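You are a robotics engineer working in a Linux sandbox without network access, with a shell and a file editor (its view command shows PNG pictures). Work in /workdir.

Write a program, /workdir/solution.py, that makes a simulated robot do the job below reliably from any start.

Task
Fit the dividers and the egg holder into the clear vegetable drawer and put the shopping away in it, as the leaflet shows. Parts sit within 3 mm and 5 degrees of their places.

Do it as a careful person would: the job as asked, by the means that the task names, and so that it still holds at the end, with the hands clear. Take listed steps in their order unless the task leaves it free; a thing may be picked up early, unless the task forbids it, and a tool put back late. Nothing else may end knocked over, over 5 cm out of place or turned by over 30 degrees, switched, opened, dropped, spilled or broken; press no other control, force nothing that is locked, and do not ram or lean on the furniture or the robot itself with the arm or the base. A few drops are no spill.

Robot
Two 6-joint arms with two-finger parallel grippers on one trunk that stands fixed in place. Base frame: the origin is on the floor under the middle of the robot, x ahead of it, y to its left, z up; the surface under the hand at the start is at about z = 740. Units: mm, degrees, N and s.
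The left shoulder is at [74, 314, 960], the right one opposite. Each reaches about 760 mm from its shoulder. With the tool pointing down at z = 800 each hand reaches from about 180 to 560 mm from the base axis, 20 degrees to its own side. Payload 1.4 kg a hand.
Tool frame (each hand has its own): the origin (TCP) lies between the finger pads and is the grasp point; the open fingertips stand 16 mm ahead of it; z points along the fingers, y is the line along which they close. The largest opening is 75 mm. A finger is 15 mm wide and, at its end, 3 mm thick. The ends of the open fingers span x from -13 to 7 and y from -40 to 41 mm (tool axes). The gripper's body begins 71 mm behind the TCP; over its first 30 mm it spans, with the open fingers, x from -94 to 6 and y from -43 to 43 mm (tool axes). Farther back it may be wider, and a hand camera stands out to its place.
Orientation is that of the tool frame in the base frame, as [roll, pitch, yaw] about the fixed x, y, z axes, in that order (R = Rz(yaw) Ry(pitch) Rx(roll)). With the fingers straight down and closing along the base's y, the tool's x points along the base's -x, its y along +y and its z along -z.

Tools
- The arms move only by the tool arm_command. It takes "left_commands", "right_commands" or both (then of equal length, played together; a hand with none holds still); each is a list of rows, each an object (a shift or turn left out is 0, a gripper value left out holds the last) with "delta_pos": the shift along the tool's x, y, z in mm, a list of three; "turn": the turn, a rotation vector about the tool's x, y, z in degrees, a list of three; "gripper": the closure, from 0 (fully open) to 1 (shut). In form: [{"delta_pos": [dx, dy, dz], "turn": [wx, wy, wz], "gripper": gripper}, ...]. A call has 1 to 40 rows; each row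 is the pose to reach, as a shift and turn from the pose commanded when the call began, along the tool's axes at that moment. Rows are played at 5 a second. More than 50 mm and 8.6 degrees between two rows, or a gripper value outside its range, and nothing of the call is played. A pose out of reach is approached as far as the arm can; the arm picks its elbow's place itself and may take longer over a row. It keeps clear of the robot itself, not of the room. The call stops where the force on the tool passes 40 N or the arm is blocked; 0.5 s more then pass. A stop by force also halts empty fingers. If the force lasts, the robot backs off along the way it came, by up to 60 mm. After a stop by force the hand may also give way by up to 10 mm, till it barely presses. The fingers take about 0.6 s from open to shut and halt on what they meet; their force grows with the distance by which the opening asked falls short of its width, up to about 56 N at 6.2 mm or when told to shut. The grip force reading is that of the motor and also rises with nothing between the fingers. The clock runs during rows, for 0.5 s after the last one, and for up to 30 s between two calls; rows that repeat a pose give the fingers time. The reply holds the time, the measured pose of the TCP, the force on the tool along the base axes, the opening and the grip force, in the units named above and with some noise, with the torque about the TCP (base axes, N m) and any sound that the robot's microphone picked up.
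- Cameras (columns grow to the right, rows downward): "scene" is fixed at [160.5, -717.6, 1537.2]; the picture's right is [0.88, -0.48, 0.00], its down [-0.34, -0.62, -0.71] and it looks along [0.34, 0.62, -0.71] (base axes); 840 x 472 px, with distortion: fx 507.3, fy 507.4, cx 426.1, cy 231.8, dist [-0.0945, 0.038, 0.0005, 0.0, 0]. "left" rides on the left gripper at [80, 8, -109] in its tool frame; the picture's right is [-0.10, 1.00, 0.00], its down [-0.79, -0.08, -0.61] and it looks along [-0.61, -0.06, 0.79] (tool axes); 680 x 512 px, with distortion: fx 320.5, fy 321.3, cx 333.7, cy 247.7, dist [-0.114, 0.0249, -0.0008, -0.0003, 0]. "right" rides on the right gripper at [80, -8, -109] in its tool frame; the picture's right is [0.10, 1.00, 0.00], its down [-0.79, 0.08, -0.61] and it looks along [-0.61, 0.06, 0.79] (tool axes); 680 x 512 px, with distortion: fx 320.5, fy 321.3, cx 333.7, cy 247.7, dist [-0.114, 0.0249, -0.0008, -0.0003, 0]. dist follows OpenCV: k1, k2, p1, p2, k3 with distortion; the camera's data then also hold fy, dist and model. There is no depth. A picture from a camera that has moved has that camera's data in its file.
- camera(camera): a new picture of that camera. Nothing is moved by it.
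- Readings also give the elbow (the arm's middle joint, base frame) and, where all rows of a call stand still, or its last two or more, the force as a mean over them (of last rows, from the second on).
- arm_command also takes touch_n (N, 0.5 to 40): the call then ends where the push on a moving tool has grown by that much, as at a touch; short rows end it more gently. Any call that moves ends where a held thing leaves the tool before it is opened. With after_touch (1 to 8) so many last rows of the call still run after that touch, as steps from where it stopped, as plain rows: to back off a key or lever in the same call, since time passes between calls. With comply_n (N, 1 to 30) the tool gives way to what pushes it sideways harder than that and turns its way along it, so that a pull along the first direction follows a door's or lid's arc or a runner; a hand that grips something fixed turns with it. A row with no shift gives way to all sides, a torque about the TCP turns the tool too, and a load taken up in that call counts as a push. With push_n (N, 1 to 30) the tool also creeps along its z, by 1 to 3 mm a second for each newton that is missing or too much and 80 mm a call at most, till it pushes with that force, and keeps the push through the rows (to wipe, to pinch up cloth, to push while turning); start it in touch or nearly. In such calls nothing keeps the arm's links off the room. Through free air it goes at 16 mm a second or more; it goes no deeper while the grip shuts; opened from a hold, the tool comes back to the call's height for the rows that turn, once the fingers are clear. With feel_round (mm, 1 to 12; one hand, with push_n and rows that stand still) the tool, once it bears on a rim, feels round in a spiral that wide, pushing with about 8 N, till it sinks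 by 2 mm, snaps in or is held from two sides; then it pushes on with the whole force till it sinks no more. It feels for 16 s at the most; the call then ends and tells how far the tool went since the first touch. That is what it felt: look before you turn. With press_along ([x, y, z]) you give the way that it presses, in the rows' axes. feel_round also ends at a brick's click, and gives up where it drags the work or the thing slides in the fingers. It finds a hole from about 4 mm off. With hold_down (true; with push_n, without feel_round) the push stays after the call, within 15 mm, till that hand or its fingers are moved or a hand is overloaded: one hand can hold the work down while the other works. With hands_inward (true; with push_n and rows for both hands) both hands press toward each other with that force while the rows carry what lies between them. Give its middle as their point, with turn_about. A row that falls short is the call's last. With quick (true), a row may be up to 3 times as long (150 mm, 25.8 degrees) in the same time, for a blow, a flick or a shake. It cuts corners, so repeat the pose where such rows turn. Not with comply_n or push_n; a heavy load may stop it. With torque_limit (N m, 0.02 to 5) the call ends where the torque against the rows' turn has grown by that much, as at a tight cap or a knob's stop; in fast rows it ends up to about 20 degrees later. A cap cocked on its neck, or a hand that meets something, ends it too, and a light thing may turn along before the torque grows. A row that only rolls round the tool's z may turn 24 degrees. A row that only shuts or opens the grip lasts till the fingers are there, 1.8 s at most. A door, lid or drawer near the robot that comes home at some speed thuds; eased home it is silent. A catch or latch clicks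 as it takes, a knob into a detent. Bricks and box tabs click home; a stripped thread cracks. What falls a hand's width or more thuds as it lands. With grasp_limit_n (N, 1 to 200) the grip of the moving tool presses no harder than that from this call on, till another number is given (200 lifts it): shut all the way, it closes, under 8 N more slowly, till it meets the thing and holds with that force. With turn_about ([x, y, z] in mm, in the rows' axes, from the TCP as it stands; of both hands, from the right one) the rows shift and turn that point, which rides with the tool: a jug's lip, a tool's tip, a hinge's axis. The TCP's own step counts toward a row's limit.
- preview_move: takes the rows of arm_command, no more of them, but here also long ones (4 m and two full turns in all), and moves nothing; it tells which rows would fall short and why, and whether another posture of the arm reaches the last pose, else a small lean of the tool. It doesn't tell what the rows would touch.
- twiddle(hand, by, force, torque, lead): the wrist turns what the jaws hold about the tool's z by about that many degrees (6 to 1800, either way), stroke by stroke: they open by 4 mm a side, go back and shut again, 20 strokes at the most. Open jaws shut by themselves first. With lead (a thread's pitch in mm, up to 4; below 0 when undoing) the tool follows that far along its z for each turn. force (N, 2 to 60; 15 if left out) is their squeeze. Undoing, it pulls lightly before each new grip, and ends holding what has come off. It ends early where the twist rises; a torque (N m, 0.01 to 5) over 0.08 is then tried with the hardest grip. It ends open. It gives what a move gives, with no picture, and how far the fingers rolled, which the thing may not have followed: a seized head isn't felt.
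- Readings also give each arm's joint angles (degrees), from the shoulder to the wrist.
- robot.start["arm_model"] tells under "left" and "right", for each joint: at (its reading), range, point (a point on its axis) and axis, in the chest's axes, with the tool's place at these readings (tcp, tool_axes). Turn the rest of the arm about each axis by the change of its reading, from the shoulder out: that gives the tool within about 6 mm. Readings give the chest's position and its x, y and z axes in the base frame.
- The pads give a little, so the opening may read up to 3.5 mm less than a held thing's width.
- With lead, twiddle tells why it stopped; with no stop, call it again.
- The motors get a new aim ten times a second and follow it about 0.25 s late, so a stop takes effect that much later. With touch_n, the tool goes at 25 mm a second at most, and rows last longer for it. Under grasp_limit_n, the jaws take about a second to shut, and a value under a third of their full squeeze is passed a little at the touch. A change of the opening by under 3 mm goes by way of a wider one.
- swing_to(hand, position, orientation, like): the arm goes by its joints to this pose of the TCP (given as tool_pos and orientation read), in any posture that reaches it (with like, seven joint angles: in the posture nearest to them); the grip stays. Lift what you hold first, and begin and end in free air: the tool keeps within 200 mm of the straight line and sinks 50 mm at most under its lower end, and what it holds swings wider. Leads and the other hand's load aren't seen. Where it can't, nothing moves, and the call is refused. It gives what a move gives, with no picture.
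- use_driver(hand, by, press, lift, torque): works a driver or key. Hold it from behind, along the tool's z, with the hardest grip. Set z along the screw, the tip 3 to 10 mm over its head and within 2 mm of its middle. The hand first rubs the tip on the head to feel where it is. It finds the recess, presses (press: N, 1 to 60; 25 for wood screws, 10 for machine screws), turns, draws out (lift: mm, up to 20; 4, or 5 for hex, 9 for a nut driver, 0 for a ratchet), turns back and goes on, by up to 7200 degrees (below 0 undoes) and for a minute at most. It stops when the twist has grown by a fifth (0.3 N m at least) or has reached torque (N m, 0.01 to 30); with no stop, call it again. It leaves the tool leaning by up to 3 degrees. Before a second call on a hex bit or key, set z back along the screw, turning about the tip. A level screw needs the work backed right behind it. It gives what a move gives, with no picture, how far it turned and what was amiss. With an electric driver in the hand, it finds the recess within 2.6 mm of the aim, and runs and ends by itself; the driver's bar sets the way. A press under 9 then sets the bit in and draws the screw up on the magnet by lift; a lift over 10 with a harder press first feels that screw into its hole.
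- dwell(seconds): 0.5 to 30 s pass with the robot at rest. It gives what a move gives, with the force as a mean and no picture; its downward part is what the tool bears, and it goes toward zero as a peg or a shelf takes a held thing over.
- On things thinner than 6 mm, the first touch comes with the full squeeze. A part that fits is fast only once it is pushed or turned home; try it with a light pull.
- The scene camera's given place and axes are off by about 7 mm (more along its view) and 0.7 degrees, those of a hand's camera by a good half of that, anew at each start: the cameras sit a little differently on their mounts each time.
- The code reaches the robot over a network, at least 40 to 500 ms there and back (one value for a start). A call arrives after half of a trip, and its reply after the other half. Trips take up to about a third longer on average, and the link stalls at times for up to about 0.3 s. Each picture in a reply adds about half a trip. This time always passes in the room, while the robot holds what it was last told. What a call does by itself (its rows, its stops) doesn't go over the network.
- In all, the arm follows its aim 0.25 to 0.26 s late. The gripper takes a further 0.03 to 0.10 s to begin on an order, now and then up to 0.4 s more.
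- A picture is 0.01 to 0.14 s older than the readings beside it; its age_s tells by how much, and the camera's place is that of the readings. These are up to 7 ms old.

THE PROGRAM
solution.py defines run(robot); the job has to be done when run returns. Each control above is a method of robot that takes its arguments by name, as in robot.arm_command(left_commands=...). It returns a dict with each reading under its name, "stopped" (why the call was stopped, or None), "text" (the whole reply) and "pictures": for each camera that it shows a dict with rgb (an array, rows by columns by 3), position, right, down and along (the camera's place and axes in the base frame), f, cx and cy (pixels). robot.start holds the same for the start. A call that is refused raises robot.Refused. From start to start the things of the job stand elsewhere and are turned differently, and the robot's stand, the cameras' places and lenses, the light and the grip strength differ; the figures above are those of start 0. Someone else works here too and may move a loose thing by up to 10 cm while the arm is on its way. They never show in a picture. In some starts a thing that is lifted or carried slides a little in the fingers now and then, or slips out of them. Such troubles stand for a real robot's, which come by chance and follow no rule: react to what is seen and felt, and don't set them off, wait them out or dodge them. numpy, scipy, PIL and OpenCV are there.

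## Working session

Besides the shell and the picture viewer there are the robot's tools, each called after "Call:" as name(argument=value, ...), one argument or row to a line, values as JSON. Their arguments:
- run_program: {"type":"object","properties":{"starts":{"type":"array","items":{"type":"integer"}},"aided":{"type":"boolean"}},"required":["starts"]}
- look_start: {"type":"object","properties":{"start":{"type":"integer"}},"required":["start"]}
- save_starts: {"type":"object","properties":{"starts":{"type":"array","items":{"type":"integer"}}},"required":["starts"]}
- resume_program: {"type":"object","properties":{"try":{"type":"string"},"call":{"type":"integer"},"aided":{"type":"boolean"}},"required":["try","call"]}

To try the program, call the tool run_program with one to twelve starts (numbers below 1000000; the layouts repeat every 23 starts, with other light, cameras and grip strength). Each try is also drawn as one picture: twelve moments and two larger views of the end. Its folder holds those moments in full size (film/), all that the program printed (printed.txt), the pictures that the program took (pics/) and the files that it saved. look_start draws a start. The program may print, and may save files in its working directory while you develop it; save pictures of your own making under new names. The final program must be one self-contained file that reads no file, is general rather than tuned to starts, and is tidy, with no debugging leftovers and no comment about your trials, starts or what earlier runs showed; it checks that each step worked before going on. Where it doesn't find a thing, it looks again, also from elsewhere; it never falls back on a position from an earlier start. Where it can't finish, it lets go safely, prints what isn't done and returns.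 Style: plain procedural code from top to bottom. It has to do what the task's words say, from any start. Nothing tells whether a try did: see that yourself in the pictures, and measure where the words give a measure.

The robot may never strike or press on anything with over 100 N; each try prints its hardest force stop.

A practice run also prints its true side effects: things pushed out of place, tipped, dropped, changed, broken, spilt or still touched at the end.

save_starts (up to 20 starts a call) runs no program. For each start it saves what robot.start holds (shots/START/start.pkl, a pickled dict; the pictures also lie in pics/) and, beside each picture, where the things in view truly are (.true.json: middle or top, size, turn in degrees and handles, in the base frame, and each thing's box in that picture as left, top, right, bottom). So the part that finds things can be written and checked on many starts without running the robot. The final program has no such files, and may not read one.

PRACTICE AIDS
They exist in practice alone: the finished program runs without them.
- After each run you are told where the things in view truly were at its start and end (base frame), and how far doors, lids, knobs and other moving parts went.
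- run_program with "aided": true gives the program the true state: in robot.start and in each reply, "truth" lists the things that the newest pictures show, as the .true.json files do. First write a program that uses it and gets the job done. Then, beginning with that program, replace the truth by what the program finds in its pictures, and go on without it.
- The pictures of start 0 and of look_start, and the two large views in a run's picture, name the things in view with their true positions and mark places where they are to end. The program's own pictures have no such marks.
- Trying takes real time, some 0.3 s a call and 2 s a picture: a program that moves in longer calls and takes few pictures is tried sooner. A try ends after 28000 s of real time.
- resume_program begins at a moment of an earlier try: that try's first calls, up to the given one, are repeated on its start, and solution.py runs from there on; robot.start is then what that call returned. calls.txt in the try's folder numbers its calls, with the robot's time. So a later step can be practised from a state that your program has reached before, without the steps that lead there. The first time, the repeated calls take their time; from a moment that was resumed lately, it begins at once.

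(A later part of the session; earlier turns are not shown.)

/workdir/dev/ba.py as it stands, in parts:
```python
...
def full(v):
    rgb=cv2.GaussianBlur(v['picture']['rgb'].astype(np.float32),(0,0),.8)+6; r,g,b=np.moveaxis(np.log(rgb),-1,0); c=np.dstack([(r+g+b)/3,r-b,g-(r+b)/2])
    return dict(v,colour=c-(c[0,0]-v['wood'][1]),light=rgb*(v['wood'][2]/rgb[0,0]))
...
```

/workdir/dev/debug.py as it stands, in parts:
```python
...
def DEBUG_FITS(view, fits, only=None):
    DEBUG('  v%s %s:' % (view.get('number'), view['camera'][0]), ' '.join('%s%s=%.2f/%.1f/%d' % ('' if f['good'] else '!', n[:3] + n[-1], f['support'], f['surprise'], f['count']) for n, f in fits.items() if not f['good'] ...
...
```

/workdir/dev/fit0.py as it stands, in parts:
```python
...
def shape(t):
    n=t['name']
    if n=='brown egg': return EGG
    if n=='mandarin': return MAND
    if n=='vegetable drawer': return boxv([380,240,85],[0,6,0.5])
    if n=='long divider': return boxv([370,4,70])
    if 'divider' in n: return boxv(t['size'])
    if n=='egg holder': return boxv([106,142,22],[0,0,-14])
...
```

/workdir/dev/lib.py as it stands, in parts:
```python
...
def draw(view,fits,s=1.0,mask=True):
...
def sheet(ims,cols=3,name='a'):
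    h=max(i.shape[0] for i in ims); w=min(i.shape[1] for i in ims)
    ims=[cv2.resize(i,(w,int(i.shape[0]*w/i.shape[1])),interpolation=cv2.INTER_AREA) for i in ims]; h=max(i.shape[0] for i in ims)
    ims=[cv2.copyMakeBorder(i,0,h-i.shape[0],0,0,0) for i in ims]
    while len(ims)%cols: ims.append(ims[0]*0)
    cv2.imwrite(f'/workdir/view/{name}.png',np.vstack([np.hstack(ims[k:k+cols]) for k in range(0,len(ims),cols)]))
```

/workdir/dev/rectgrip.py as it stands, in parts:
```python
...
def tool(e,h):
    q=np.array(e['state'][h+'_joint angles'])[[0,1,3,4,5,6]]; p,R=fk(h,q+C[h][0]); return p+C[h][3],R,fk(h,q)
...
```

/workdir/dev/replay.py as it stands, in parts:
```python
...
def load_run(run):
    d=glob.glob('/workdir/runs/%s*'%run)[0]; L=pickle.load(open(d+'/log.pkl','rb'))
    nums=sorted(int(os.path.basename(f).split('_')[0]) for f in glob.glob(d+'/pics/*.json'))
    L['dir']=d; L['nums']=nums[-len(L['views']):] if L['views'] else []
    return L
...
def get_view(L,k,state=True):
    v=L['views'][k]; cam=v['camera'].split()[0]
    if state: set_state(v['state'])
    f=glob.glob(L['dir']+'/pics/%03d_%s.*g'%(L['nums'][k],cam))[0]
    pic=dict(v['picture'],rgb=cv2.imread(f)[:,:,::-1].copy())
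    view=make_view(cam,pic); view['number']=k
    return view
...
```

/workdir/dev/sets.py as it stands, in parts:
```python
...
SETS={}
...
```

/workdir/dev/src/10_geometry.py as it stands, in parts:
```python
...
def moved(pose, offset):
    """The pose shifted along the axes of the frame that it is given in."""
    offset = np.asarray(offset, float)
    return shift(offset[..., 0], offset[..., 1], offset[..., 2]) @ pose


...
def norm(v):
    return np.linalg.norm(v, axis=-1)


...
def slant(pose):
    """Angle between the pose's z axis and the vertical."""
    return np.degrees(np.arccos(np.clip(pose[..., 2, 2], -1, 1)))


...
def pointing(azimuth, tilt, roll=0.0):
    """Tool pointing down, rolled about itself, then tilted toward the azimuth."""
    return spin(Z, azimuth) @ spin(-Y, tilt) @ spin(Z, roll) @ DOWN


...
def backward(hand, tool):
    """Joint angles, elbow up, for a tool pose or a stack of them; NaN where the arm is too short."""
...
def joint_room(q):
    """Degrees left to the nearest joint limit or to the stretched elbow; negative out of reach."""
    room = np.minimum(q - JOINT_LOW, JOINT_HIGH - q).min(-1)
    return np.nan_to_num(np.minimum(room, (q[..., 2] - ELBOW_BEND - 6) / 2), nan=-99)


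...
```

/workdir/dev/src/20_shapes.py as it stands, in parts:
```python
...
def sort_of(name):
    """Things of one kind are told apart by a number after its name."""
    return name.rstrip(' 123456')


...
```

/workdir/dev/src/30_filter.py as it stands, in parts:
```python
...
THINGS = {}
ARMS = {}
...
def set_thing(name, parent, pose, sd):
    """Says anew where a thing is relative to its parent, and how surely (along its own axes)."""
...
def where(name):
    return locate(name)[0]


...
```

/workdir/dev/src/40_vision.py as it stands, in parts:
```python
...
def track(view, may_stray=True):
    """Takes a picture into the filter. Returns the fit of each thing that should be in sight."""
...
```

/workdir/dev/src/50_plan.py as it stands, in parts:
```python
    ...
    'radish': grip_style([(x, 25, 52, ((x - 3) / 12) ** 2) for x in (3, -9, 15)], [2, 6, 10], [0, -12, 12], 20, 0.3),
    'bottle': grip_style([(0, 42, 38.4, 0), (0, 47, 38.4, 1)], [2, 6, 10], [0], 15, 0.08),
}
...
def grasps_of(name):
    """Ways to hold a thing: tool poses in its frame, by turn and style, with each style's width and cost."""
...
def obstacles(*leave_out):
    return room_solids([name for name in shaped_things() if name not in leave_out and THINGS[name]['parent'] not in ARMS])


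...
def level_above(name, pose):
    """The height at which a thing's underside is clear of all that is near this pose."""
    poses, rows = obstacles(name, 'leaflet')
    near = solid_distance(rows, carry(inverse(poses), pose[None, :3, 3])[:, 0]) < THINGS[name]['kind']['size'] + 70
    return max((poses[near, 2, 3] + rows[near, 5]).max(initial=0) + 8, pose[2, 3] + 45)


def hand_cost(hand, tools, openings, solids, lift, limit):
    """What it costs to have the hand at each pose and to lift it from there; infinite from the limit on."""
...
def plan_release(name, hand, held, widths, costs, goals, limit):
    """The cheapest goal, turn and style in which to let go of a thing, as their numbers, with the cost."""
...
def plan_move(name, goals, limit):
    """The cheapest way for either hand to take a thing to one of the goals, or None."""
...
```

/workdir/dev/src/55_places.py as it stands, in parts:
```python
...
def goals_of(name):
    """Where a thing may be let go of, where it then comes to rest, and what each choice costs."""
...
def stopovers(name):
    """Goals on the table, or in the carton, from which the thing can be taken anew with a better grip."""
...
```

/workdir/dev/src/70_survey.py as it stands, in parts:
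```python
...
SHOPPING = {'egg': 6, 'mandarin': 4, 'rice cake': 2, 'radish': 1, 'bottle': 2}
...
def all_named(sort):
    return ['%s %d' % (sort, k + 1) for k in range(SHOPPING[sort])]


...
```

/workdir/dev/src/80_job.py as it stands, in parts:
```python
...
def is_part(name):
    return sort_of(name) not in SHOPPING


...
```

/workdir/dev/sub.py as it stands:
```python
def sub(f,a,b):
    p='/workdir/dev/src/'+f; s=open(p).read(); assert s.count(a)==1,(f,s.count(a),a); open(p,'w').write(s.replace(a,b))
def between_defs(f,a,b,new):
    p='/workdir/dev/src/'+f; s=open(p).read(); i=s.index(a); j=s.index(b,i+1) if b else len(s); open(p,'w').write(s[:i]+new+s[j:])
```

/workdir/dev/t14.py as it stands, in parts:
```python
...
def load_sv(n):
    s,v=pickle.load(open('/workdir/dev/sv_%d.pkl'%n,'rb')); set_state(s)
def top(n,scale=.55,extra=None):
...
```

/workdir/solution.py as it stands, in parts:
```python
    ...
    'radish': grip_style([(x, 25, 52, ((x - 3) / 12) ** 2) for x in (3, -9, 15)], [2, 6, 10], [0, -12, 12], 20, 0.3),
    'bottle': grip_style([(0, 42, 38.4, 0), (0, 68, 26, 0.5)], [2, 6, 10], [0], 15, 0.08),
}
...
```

View /workdir/view/a.png

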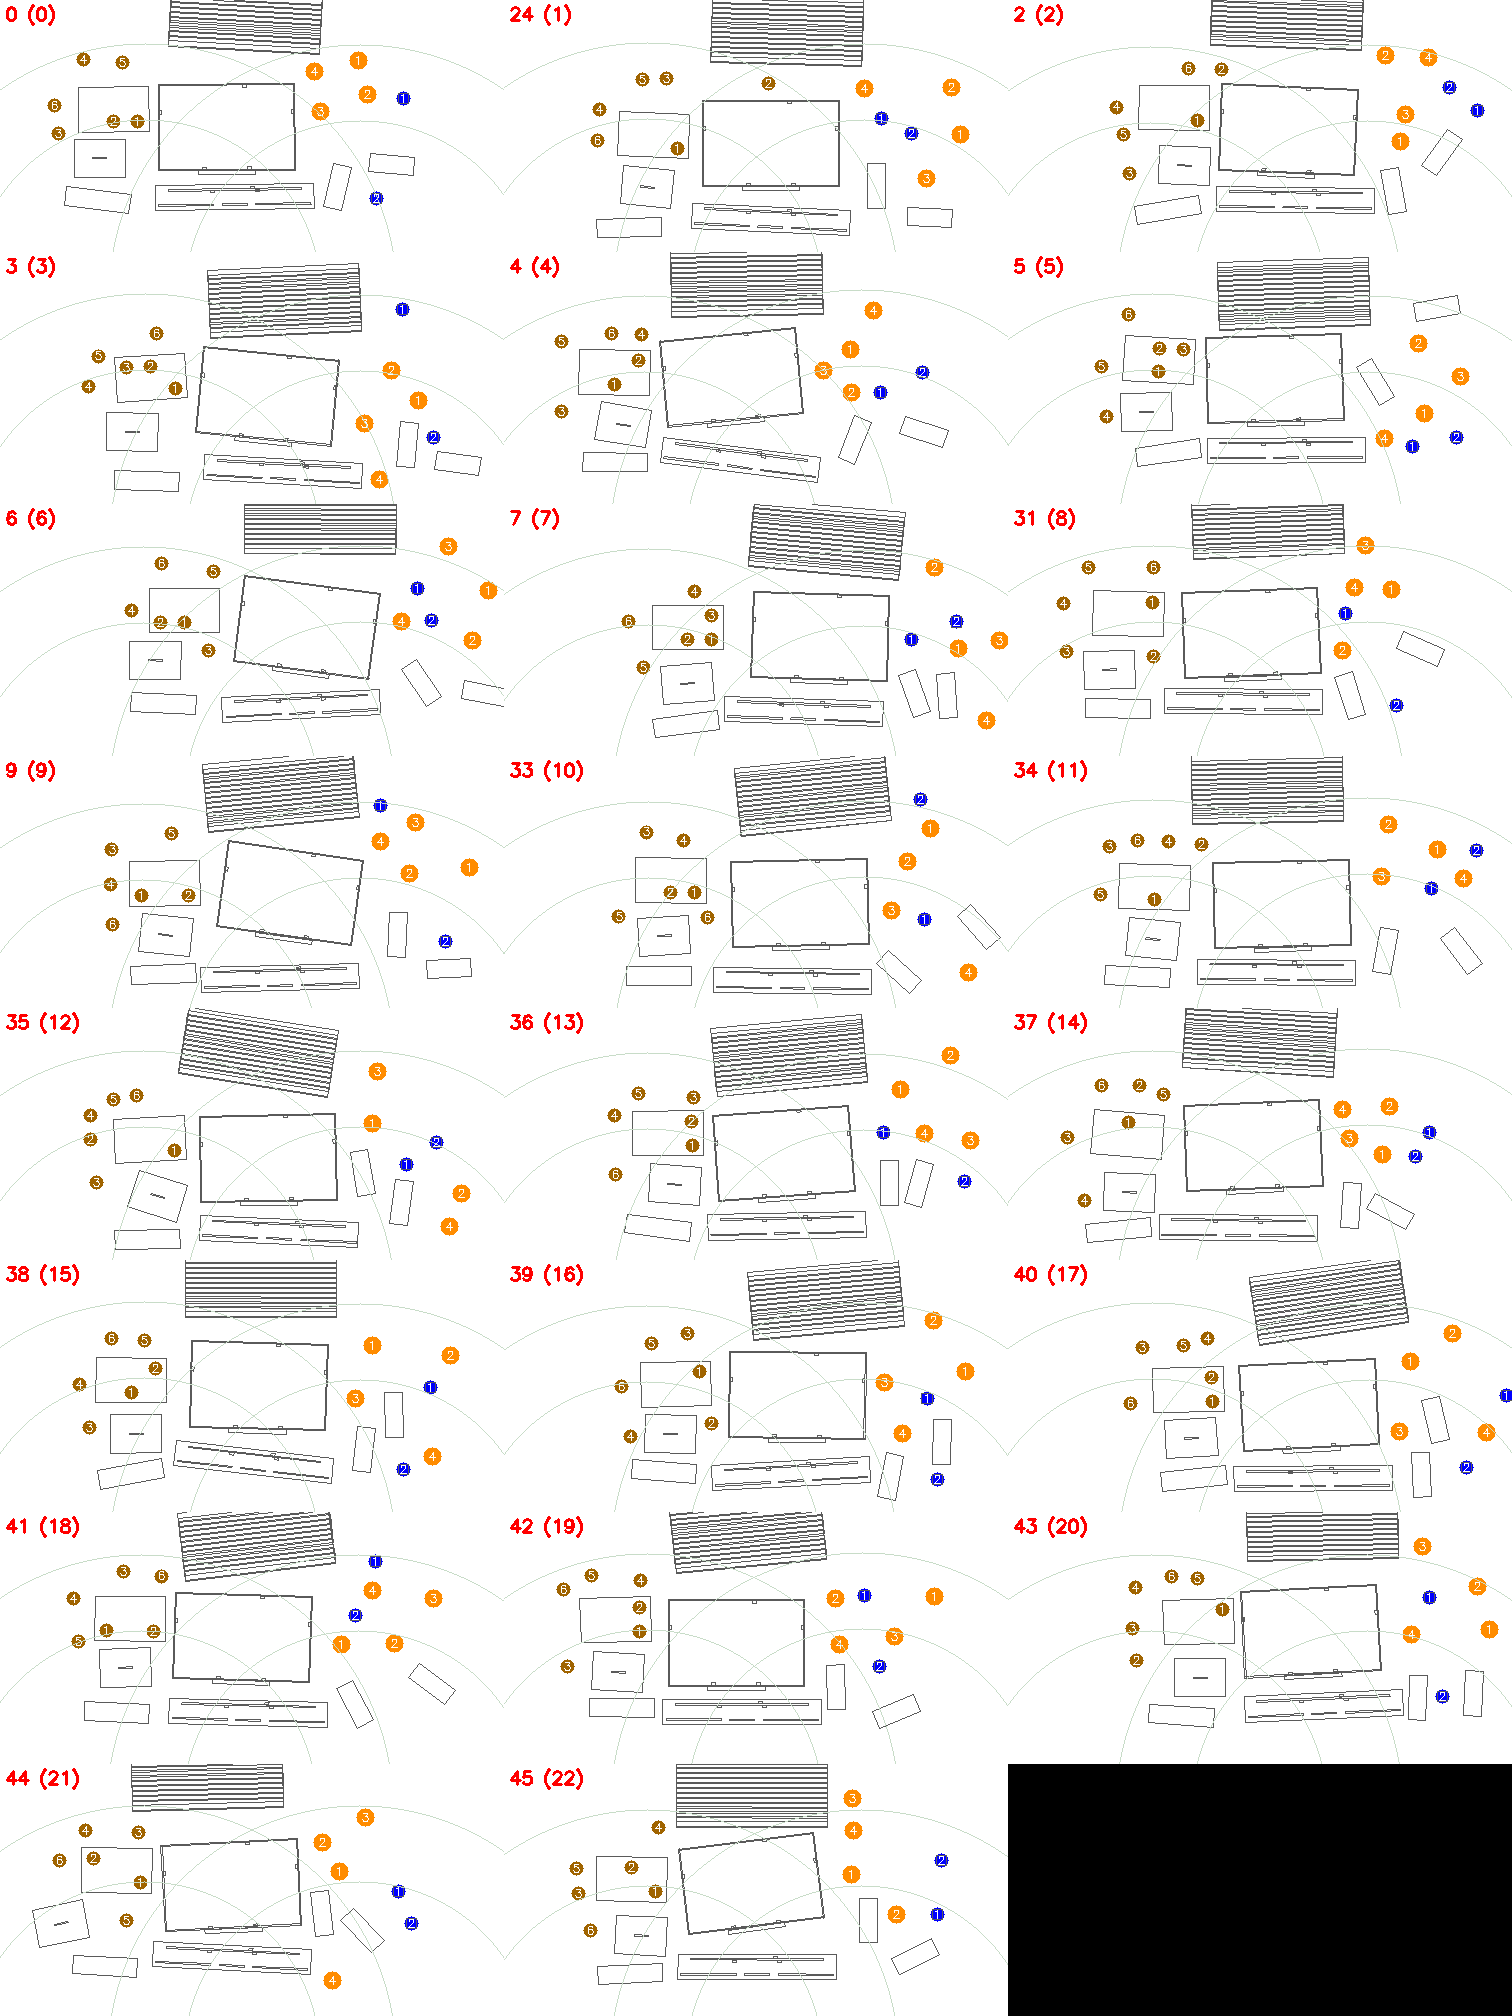

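```bash
cd /workdir
cat > dev/t15.py <<'E'
exec(open('/workdir/dev/t14.py').read().split("if __name__")[0])
def d2(p,g):
    if p is None: return 'NONE'
    k=p['best'][0]; rel=g['releases'][k]; tool=where(g['parent'])@rel@p['held']
    return '%s %.1f t%.0f l%.0f up%.0f (%.1f,%.1f,%.1f)'%(p['hand'][0],p['cost'],180-slant(tool),np.degrees(np.arcsin(tool[2,1])),rel[2,3]-g['rests'][k][2,3],*p['parts'])
def sim(n):
    load_sv(n); t=time.process_time()
    for names in [['long divider'],['short divider'],['cross divider 1','cross divider 2'],['egg holder']]+[all_named(s) for s in SHOPPING]:
        for nm in sorted(names,key=lambda m:min(norm((where(m)-where(h+' shoulder'))[:2,3]) for h in ARMS)):
            txt=''; worst=0
            for leg in range(3):
                g=goals_of(nm); p=plan_move(nm,g,30 if leg or is_part(nm) else 16); txt+=d2(p,g)
                if p is None and 'div' not in nm:
                    g=stopovers(nm); p=plan_move(nm,g,50); txt+=' -> relay '+d2(p,g)+' '; worst=max(worst,p['cost']+5 if p else 99)
                    if p is None: THINGS[nm]['lost']=True; break
                    set_thing(nm,None,g['rests'][p['best'][0]],[0]*6); continue
                worst=max(worst,p['cost'] if p else 99)
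                if p: set_thing(nm,g['parent'],g['rests'][p['best'][0]],[0]*6)
                break
            if worst>{'radish':15}.get(sort_of(nm),10): print('%d %-12s %s'%(n,nm,txt),flush=True)
    print(n,'cpu %.0f'%(time.process_time()-t),flush=True)
if __name__=='__main__':
    ns=sorted(SETS) if sys.argv[1]=='all' else sorted(SETS)[0::2] if sys.argv[1]=='even' else sorted(SETS)[1::2] if sys.argv[1]=='odd' else list(map(int,sys.argv[1].split(',')))
    for n in ns: sim(n)
E
cat > dev/both.sh <<'E'
export OMP_NUM_THREADS=1 OPENBLAS_NUM_THREADS=1; (python3 $1 even > /tmp/o1 2>&1 & python3 $1 odd > /tmp/o2 2>&1; wait); sort -s -n -k1,1 /tmp/o1 /tmp/o2
E
cat > /tmp/e.py <<'E'
exec(open('/workdir/dev/sub.py').read())
sub('50_plan.py',"[(0, 42, 38.4, 0), (0, 68, 26, 0.5)]","[(0, 42, 38.4, 0), (0, 47, 38.4, 1)]")
E
python3 /tmp/e.py; bash dev/both.sh dev/t15.py | grep -v cpu; cat /tmp/o1 /tmp/o2 | grep cpu | tr '\n' ' '
```

```text
0 egg 5        l 10.0 t40 l6 up4 (6.5,0.4,0.0)
0 egg 4        NONE -> relay l 6.8 t55 l0 up1 (3.0,1.5,1.4) l 10.4 t19 l12 up4 (6.5,0.9,0.0)
0 mandarin 4   NONE -> relay r 16.9 t55 l0 up1 (10.6,0.0,1.4) l 3.1 t31 l7 up1 (2.5,0.0,0.5)
0 mandarin 1   NONE -> relay r 16.9 t55 l0 up1 (10.6,0.0,1.4) l 3.4 t31 l-7 up1 (2.5,0.0,0.5)
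0 rice cake 2  r 10.7 t24 l24 up32 (2.2,0.0,7.1)
2 egg 2        NONE -> relay NONE 
2 rice cake 1  r 10.6 t24 l24 up32 (2.2,0.0,7.1)
3 egg 6        l 10.9 t23 l12 up7 (5.6,1.3,2.0)
3 rice cake 2  r 10.6 t24 l24 up32 (2.2,0.0,7.1)
3 bottle 1     r 11.1 t45 l0 up1 (3.9,0.8,0.5)
4 egg 5        NONE -> relay l 3.8 t35 l0 up1 (2.1,0.0,0.9) l 10.4 t19 l12 up4 (6.5,0.9,0.0)
4 mandarin 4   NONE -> relay r 13.6 t55 l7 up1 (11.0,0.0,0.7) l 3.4 t31 l-7 up1 (2.5,0.0,0.5)
4 rice cake 2  r 10.8 t24 l24 up32 (2.2,0.0,7.1)
5 egg 6        NONE -> relay l 4.8 t40 l0 up1 (2.3,0.2,1.5) l 10.4 t19 l12 up4 (6.5,0.9,0.0)
5 rice cake 2  NONE -> relay NONE 
6 egg 6        l 10.2 t40 l6 up4 (6.5,0.6,0.0)
6 egg 5        NONE -> relay l 11.8 t45 l0 up1 (2.5,0.3,8.1) l 10.8 t21 l6 up7 (6.0,0.2,2.0)
6 mandarin 3   NONE -> relay r 34.7 t60 l0 up1 (18.9,10.8,0.4) r 4.1 t15 l14 up1 (3.1,0.0,0.1)
6 rice cake 2  r 10.6 t24 l24 up32 (2.2,0.0,7.1)
7 egg 3        l 10.2 t35 l6 up4 (6.3,0.4,0.0)
7 egg 4        l 12.5 t28 l12 up7 (6.6,0.1,2.0)
7 rice cake 1  r 10.6 t24 l24 up32 (2.2,0.0,7.1)
9 egg 5        NONE -> relay l 3.7 t35 l0 up1 (2.1,0.2,0.7) l 10.4 t19 l12 up4 (6.5,0.9,0.0)
9 rice cake 1  r 10.6 t24 l24 up32 (2.2,0.0,7.1)
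24 egg 2        NONE -> relay NONE 
24 rice cake 1  r 10.6 t24 l24 up32 (2.2,0.0,7.1)
31 egg 5        NONE -> relay l 5.0 t45 l0 up1 (2.5,0.2,1.3) l 10.4 t19 l12 up4 (6.5,0.9,0.0)
31 mandarin 3   NONE -> relay r 10.1 t55 l7 up1 (3.5,0.3,0.8) l 3.4 t31 l-7 up1 (2.5,0.0,0.5)
31 rice cake 2  r 10.6 t24 l24 up32 (2.2,0.0,7.1)
33 egg 3        l 10.2 t23 l12 up7 (5.6,0.6,2.0)
33 rice cake 1  r 10.6 t24 l24 up32 (2.2,0.0,7.1)
34 egg 2        NONE -> relay l 3.7 t35 l0 up1 (2.1,0.2,0.6) l 10.4 t19 l12 up4 (6.5,0.9,0.0)
34 rice cake 2  r 10.6 t24 l24 up32 (2.2,0.0,7.1)
35 rice cake 1  r 10.8 t13 l8 up32 (0.8,0.0,8.4)
36 egg 3        l 12.6 t28 l12 up7 (6.6,0.3,2.0)
36 mandarin 2   NONE -> relay r 31.0 t56 l14 up1 (19.7,11.1,0.2) r 4.0 t15 l14 up1 (3.1,0.0,0.1)
36 rice cake 1  r 10.6 t24 l24 up32 (2.2,0.0,7.1)
37 egg 6        NONE -> relay l 3.6 t35 l0 up1 (2.1,0.1,0.7) l 10.4 t19 l12 up4 (6.5,0.9,0.0)
37 rice cake 2  r 10.6 t24 l24 up32 (2.2,0.0,7.1)
38 egg 6        l 12.7 t28 l12 up7 (6.6,0.4,2.0)
38 mandarin 2   r 12.6 t28 l14 up11 (2.6,3.2,2.5)
38 rice cake 2  r 10.6 t24 l24 up32 (2.2,0.0,7.1)
39 egg 3        NONE -> relay l 4.0 t40 l0 up1 (2.3,0.0,0.8) l 10.4 t19 l12 up4 (6.5,0.9,0.0)
39 rice cake 1  r 10.6 t24 l24 up32 (2.2,0.0,7.1)
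40 egg 4        NONE -> relay l 8.9 t35 l0 up1 (2.1,0.1,5.9) l 10.4 t19 l12 up4 (6.5,0.9,0.0)
40 rice cake 1  r 10.6 t24 l24 up32 (2.2,0.0,7.1)
41 egg 6        l 10.5 t40 l6 up4 (6.5,0.8,0.0)
41 egg 3        NONE -> relay l 5.0 t45 l0 up1 (2.5,0.0,1.5) l 10.4 t19 l12 up4 (6.5,0.9,0.0)
41 mandarin 4   r 11.0 t28 l-14 up11 (2.6,4.6,2.1)
41 mandarin 3   r 15.4 t28 l14 up11 (2.6,4.2,2.5)
41 rice cake 2  r 10.6 t24 l24 up32 (2.2,0.0,7.1)
42 egg 5        NONE -> relay l 5.1 t45 l0 up1 (2.5,0.1,1.5) l 10.4 t19 l12 up4 (6.5,0.9,0.0)
42 mandarin 1   r 11.0 t28 l14 up11 (2.6,2.6,2.5)
42 rice cake 2  r 10.6 t24 l24 up32 (2.2,0.0,7.1)
43 long divider l 14.7 t55 l0 up0 (10.7,0.0,0.0)
43 egg 5        NONE -> relay l 10.4 t40 l0 up1 (2.3,0.2,7.0) l 10.8 t21 l6 up7 (6.0,0.2,2.0)
43 mandarin 3   NONE -> relay r 36.0 t60 l0 up1 (18.9,11.8,0.7) r 5.2 t7 l7 up6 (2.2,0.0,1.5)
43 rice cake 2  r 10.7 t9 l8 up32 (0.8,0.0,8.4)
43 radish 1     r 15.0 t31 l-24 up57 (1.6,0.4,11.5)
44 short divider NONE
44 egg 4        NONE -> relay l 5.0 t45 l0 up1 (2.5,0.0,1.5) l 10.4 t19 l12 up4 (6.5,0.9,0.0)
44 mandarin 2   NONE -> relay r 17.2 t55 l7 up1 (11.0,0.0,1.4) l 3.1 t31 l7 up1 (2.5,0.0,0.5)
44 mandarin 3   NONE -> relay r 17.2 t55 l7 up1 (11.0,0.0,1.4) l 3.4 t31 l-7 up1 (2.5,0.0,0.5)
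44 rice cake 1  r 11.9 t26 l24 up32 (2.1,0.8,7.1)
45 egg 4        NONE -> relay l 4.6 t45 l0 up1 (2.5,0.1,1.1) l 10.4 t19 l12 up4 (6.5,0.9,0.0)
45 mandarin 4   r 14.5 t37 l14 up11 (11.0,0.1,2.1)
45 mandarin 3   NONE -> relay r 21.5 t56 l14 up1 (19.7,1.4,0.4) l 4.9 t36 l-7 up6 (2.7,0.0,1.5)
45 rice cake 2  r 11.0 t13 l8 up32 (0.8,0.0,8.4)
0 cpu 20 3 cpu 21 5 cpu 18 7 cpu 18 24 cpu 18 33 cpu 19 35 cpu 21 37 cpu 16 39 cpu 19 41 cpu 14 43 cpu 16 45 cpu 23 2 cpu 20 4 cpu 22 6 cpu 17 9 cpu 21 31 cpu 18 34 cpu 19 36 cpu 16 38 cpu 15 40 cpu 19 42 cpu 17 44 cpu 20 
```

```bash
cd /workdir; cat > /tmp/a.py <<'E'
exec(open('/workdir/dev/t15.py').read().split("if __name__")[0])
load_sv(0)
for m in ('mandarin 2','mandarin 3'): THINGS[m]['lost']=True
for name in ('mandarin 1','mandarin 4'):
  held,widths,costs=grasps_of(name); pose=where(name); print(pose[:3,3])
  tools=(pose@held).reshape(-1,4,4); lift=np.full(len(tools),level_above(name,pose)-pose[2,3])
  picks=hand_cost('right',tools,np.tile(widths+8,len(held)),obstacles(name),lift,np.tile(50-costs,len(held))).reshape(held.shape[:2])
  tot=picks.min(0)+costs
  g=stopovers(name); print('stop r',np.round(norm(g['rests'][:,:2,3]-(60,-300)))[:40])
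  for k in np.argsort(tot)[:4]:
    best,lim=plan_release(name,'right',held[:,k:k+1],widths[k:k+1],np.zeros(1),g,60)
    print('%.1f'%tot[k],'%.1f'%costs[k],held[0,k][:3,3],180-slant(held[0,k]),best,lim)
for r in (350,400,450,500,550):
    print(r,[(t,int(joint_room(backward('right',moved(pointing(0,t),(60+r,-300,768)))))) for t in (30,40,45,50,55,60)])
E
python3 /tmp/a.py
```

```text
Traceback (most recent call last):
  File "/tmp/a.py", line 1, in <module>
    exec(open('/workdir/dev/t15.py').read().split("if __name__")[0])
    ~~~~^^^^^^^^^^^^^^^^^^^^^^^^^^^^^^^^^^^^^^^^^^^^^^^^^^^^^^^^^^^^
  File "<string>", line 1
    exec(open('/workdir/dev/t14.py').read().split("
                                                  ^
SyntaxError: unterminated string literal (detected at line 1)
```

```bash
cd /workdir; sed -i "1s/.*/exec(open('\/workdir\/dev\/t14.py').read().rsplit('\\\\nif __name__',1)[0])/" dev/t15.py; head -1 dev/t15.py; cat > dev/use.py <<'E'
def use(f): exec(open('/workdir/dev/%s.py'%f).read().rsplit('\nif __name__',1)[0],globals())
E
sed -i "1s/.*/exec(open('\/workdir\/dev\/use.py').read()); use('t15')/" /tmp/a.py; python3 /tmp/a.py
```

```text
exec(open('/workdir/dev/t14.py').read().rsplit('\nif __name__',1)[0])
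[ 713.13 -296.72  740.14]
stop r [ 923.  932.  885.  914.  892.  861.  906.  942.  898.  404.  900.  910.  428.  688.  210.  452.  380.  920.  422.  867. 1034. 1054.  446.  476.  850.  834.  818.  885.  803.  470.  441.  788.  500.
 1069.  211.  774.  649.  760.  738.  495.]
1.5 0.9 [-2.83  0.   21.  ] 45.0 (np.int64(9), np.int64(6), np.int64(0)) 6.599305073904937
1.6 1.4 [-2.83  0.   26.  ] 45.0 (np.int64(9), np.int64(6), np.int64(0)) 6.336721260226543
1.6 1.2 [-2.82  0.   20.75] 50.0 (np.int64(9), np.int64(6), np.int64(0)) 6.538619579455391
1.7 1.7 [-2.82  0.   25.75] 50.0 (np.int64(9), np.int64(6), np.int64(0)) 6.334054962867539
[ 681.57 -174.2   739.68]
stop r [ 923.  932.  885.  914.  892.  861.  906.  942.  898.  404.  900.  910.  428.  688.  210.  452.  380.  920.  422.  867. 1034. 1054.  446.  476.  850.  834.  818.  885.  803.  470.  441.  788.  500.
 1069.  211.  774.  649.  760.  738.  495.]
1.5 1.4 [-2.83  0.   26.  ] 45.0 (np.int64(9), np.int64(6), np.int64(0)) 6.336721260226543
1.6 0.9 [-2.83  0.   21.  ] 45.0 (np.int64(9), np.int64(6), np.int64(0)) 6.599305073904937
1.7 1.7 [-2.82  0.   25.75] 50.0 (np.int64(9), np.int64(6), np.int64(0)) 6.334054962867539
1.7 1.2 [-2.82  0.   20.75] 50.0 (np.int64(9), np.int64(6), np.int64(0)) 6.538619579455391
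350 [(30, 39), (40, 29), (45, 24), (50, 20), (55, 17), (60, 13)]
400 [(30, 51), (40, 41), (45, 36), (50, 32), (55, 28), (60, 23)]
450 [(30, 44), (40, 50), (45, 49), (50, 45), (55, 41), (60, 32)]
500 [(30, 36), (40, 42), (45, 45), (50, 48), (55, 50), (60, 40)]
550 [(30, 26), (40, 34), (45, 37), (50, 40), (55, 42), (60, 44)]
```

```bash
cd /workdir; cat > /tmp/a.py <<'E'
exec(open('/workdir/dev/use.py').read()); use('replay')
L=load_run('016_start2'); ims=[]
for k in (119,120,129):
    view=get_view(L,k); fits=track(view,False); DEBUG_FITS(view,fits)
    im=draw(view,{n:f for n,f in fits.items() if 'bot' in n},1.6,False); ims.append(im[100:600,300:800])
sheet(ims,3)
E
python3 /tmp/a.py
```

```text
  v119 r: leat=0.83/1.2/56 drar=0.77/1.5/112 lonr=0.88/1.4/108 rad1=0.65/0.8/45 cro1=0.68/0.4/15 cro2=0.62/1.0/11 shor=0.84/1.6/25 man2=0.53/0.1/9 !man3=0.29/1.2/16 bot1=0.58/1.1/41
  v120 r: leat=0.71/1.4/35 drar=0.72/0.5/81 lonr=0.85/2.7/91 rad1=0.71/0.7/31 cro1=0.70/0.8/24 ric1=0.70/1.2/13 ric2=0.77/0.7/21 shor=0.70/0.3/11 !man3=0.12/0.3/9 !bot1=0.23/0.5/20
  v129 r: leat=0.71/1.4/28 drar=0.65/1.2/81 lonr=0.77/2.4/75 cro1=0.68/1.4/24 ric1=0.78/0.4/14 ric2=0.81/0.7/22 shor=0.46/1.2/9 bot1=0.64/0.9/21
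```

View /workdir/view/a.png

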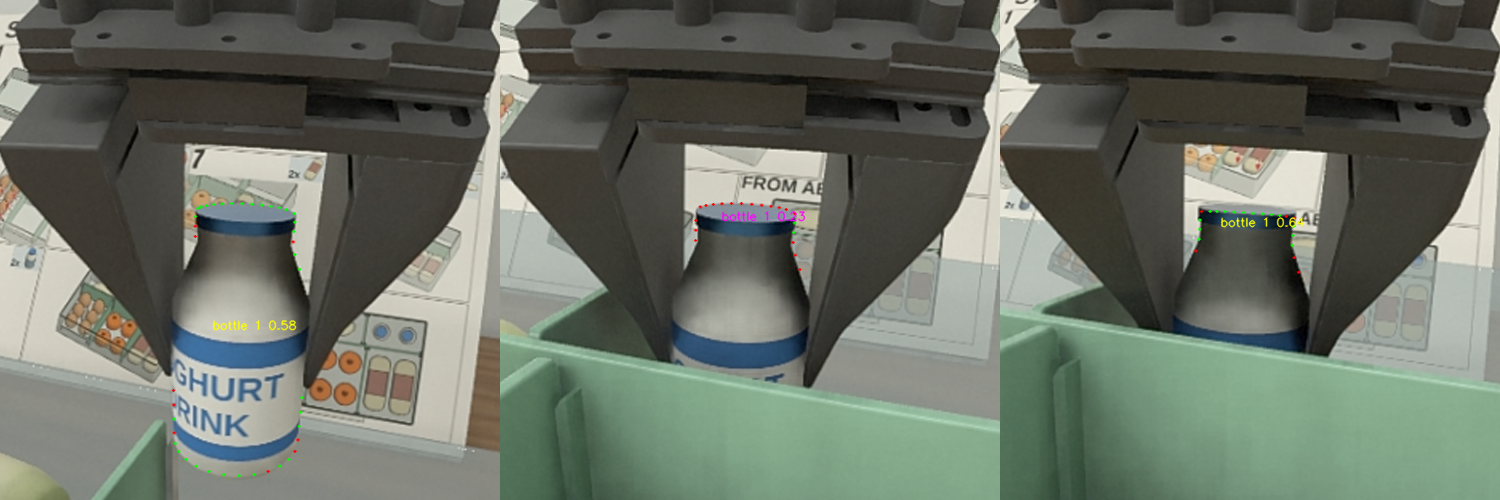

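```bash
cd /workdir; grep -A42 -m1 '^long divider to' runs/016_start7/debug.txt | cut -c1-190; grep -E '^(drawer|rack|leaflet|egg holder)' runs/016_start7/debug.txt | head -4| cut -c1-150
```

```text
long divider to drawer right cost 0.7 [0.5 0.  0. ] grasp [-1.64  0.   58.85] tilt 35 call 20
  v17 r: drar=0.71/2.7/176 lonr=0.81/0.7/60
   at grasp, miss [-1.38 -0.88 -0.91 -0.06 -0.05  0.21] opening 28.1
   gripped 3.5 miss [-1.15 -0.42 -0.46 -0.07 -0.05  0.21]
  strays {'long divider': np.float64(0.4)}
  v18 r: drar=0.78/1.5/202 lonr=0.70/3.8/52
  v19 l: drar=0.64/2.2/158 !lonr=0.10/1.9/128
   slid [ 0.59  0.69  0.51 -4.01 13.49 -1.52] doubt [5.72 0.31 2.74 0.38 1.71 0.22]
  v20 r: drar=0.74/0.7/120 !lonr=0.07/0.4/42
  v21 l: drar=0.61/1.6/126 !lonr=0.09/1.0/142
   slid [ 0.    0.    0.01 -0.   -0.   -0.01] doubt [6.43 0.47 3.03 0.47 3.03 0.31]
  strays {'mandarin 3': np.float64(0.61)}
  v22 l: drar=0.63/0.8/127 !lonr=0.36/6.2/139
   stage 88 off [-1.67 -0.58 -3.26 -1.67  0.76 -1.26] doubt [6.52 0.56 3.06 0.48 3.14 0.33]
  v23 l: drar=0.64/0.6/128 !lonr=0.34/6.2/140
   stage 88 off [-0.37  1.81 -1.76 -0.37  1.63 -0.34] doubt [6.59 0.6  3.09 0.48 3.25 0.34]
  v24 l: drar=0.64/0.5/128 !lonr=0.33/6.0/136
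   stage 88 off [-0.59 -0.14 -1.46 -0.59  1.01  0.13] doubt [6.66 0.62 3.12 0.49 3.35 0.34]
  strays {'long divider': np.float64(0.41)}
  v25 l: drar=0.61/0.2/127 lonr=0.57/2.4/131
   stage 72 off [ 14.37  -4.36  61.45  31.86  -1.22 -50.9 ] doubt [0.58 0.57 0.65 0.38 0.35 0.35]
  v26 r: drar=0.77/1.3/201 !lonr=0.33/1.3/32
  strays {'long divider': np.float64(0.48)}
  v27 l: drar=0.64/2.3/121 lonr=0.69/3.2/161
   slid [ 6.51  0.17 -3.98  2.82  3.51  0.46] doubt [0.4  0.5  0.47 0.46 0.18 0.3 ]
  strays {'long divider': np.float64(0.4)}
  v28 r: drar=0.77/1.5/207 lonr=0.72/4.7/52 !egg5=0.41/0.1/13
  v29 l: drar=0.55/1.5/164 !lonr=0.06/1.0/115
   slid [ 2.67  1.39  2.47 -4.33 17.29 -0.36] doubt [5.68 0.33 3.82 0.55 1.97 0.22]
  strays {'long divider': np.float64(0.2)}
  v30 r: lonr=0.57/2.5/40
  v31 l: drar=0.53/1.2/166 !lonr=0.08/2.3/119
   slid [ 5.87  0.27  2.79 -0.34 14.78  2.5 ] doubt [11.69  0.72  6.75  0.78  8.7   0.16]
  v32 l: drar=0.67/1.1/128 !lonr=0.07/1.2/133
   stage 88 off [ 0.34  1.7  -2.56  0.35  0.75 -0.19] doubt [11.75  0.76  6.76  0.78  8.74  0.19]
  v33 l: drar=0.68/0.4/126 !lonr=0.07/1.5/130
   stage 88 off [ 0.1   0.54 -0.9   0.11 -0.39  0.36] doubt [11.8   0.78  6.77  0.79  8.78  0.21]
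  v34 l: drar=0.71/0.3/122 !lonr=0.07/0.5/118
   stage 72 off [1.1  0.11 1.77 1.11 0.02 2.96] doubt [11.86  0.8   6.78  0.79  8.82  0.23]
  v35 l: drar=0.49/0.3/168 !lonr=0.33/4.0/121
   stage 45 off [-0.75 -5.35  2.09 -0.73 -6.82  4.76] doubt [11.91  0.84  6.79  0.79  8.85  0.25]
  v36 l: drar=0.49/0.3/169 !lonr=0.32/4.0/118
   stage 45 off [-0.77 -4.69  2.63 -0.76 -6.13  4.34] doubt [11.96  0.85  6.8   0.8   8.89  0.26]
drawer 0.26(604,-190,-7) 0.42(496,-190,-12) 0.29(508,-160,-17) 0.27(628,-184,-5) 0.33(574,-184,-5)
leaflet 0.84(679,-196,-6) 0.59(699,-202,0) 0.37(684,-220,-2) 0.31(724,-214,8) 0.25(689,-244,-2)
rack 0.91(314,-140,87) 0.64(314,-116,87) 0.65(310,-164,87) 0.59(310,-188,87) 0.54(310,-212,87)
egg holder 0.19(655,-230,104) 0.27(675,-105,88) 0.19(665,-125,72) 0.14(650,-150,56) 0.19(645,-180,72)
```

```bash
cd /workdir; ls runs/016_start7/pics | grep png | sed -n 21,26p | tr '\n' ' '; cat > /tmp/a.py <<'E'
import cv2,glob,numpy as np
fs=sorted(glob.glob('/workdir/runs/016_start7/pics/*.png'))[20:23]
ims=[(255*(cv2.imread(f)[::-1,::-1]/255.)**.7).astype(np.uint8) for f in fs]
cv2.imwrite('/workdir/view/a.png',cv2.resize(np.hstack(ims),None,fx=.8,fy=.8,interpolation=cv2.INTER_AREA))
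E
python3 /tmp/a.py; for s in 0 2 3 6; do grep -A7 -m1 '^long divider to' runs/016_start$s/debug.txt | grep -E 'to dr|v1[89]|slid'| cut -c1-190; done
```

```text
054_right.png 066_right.png 067_left.png 071_right.png 072_left.png 074_left.png long divider to drawer left cost 7.3 [6.3 0.  0. ] grasp [94.24 -0.   61.41] tilt 45 call 20
  v18 l: drar=0.73/2.8/198 lonr=0.65/0.7/50
  v19 r: drar=0.77/2.8/115 lonr=0.78/1.4/165
long divider to drawer right cost 1.5 [0.7 0.  0. ] grasp [-11.53   0.    58.71] tilt 40 call 20
  v18 r: drar=0.78/1.7/188 lonr=0.49/1.3/54
  v19 l: drar=0.75/0.3/97 lonr=0.76/2.3/157
   slid [ 1.21 -0.29 -0.47  0.52 -0.18 -0.22] doubt [0.36 0.26 0.37 0.2  0.13 0.13]
long divider to drawer right cost 0.4 [0.3 0.  0. ] grasp [-1.73  0.   59.  ] tilt 30 call 20
  v18 r: drar=0.73/2.2/194 !lonr=0.40/0.7/51
  v19 l: drar=0.64/1.5/129 lonr=0.81/1.8/147
   slid [ 1.73 -0.07 -0.54  0.73  0.11 -0.3 ] doubt [0.36 0.32 0.51 0.25 0.17 0.18]
long divider to drawer right cost 0.7 [0.5 0.  0. ] grasp [-11.64   0.    58.85] tilt 35 call 20
  v18 r: drar=0.76/1.4/192 lonr=0.71/3.0/46
```

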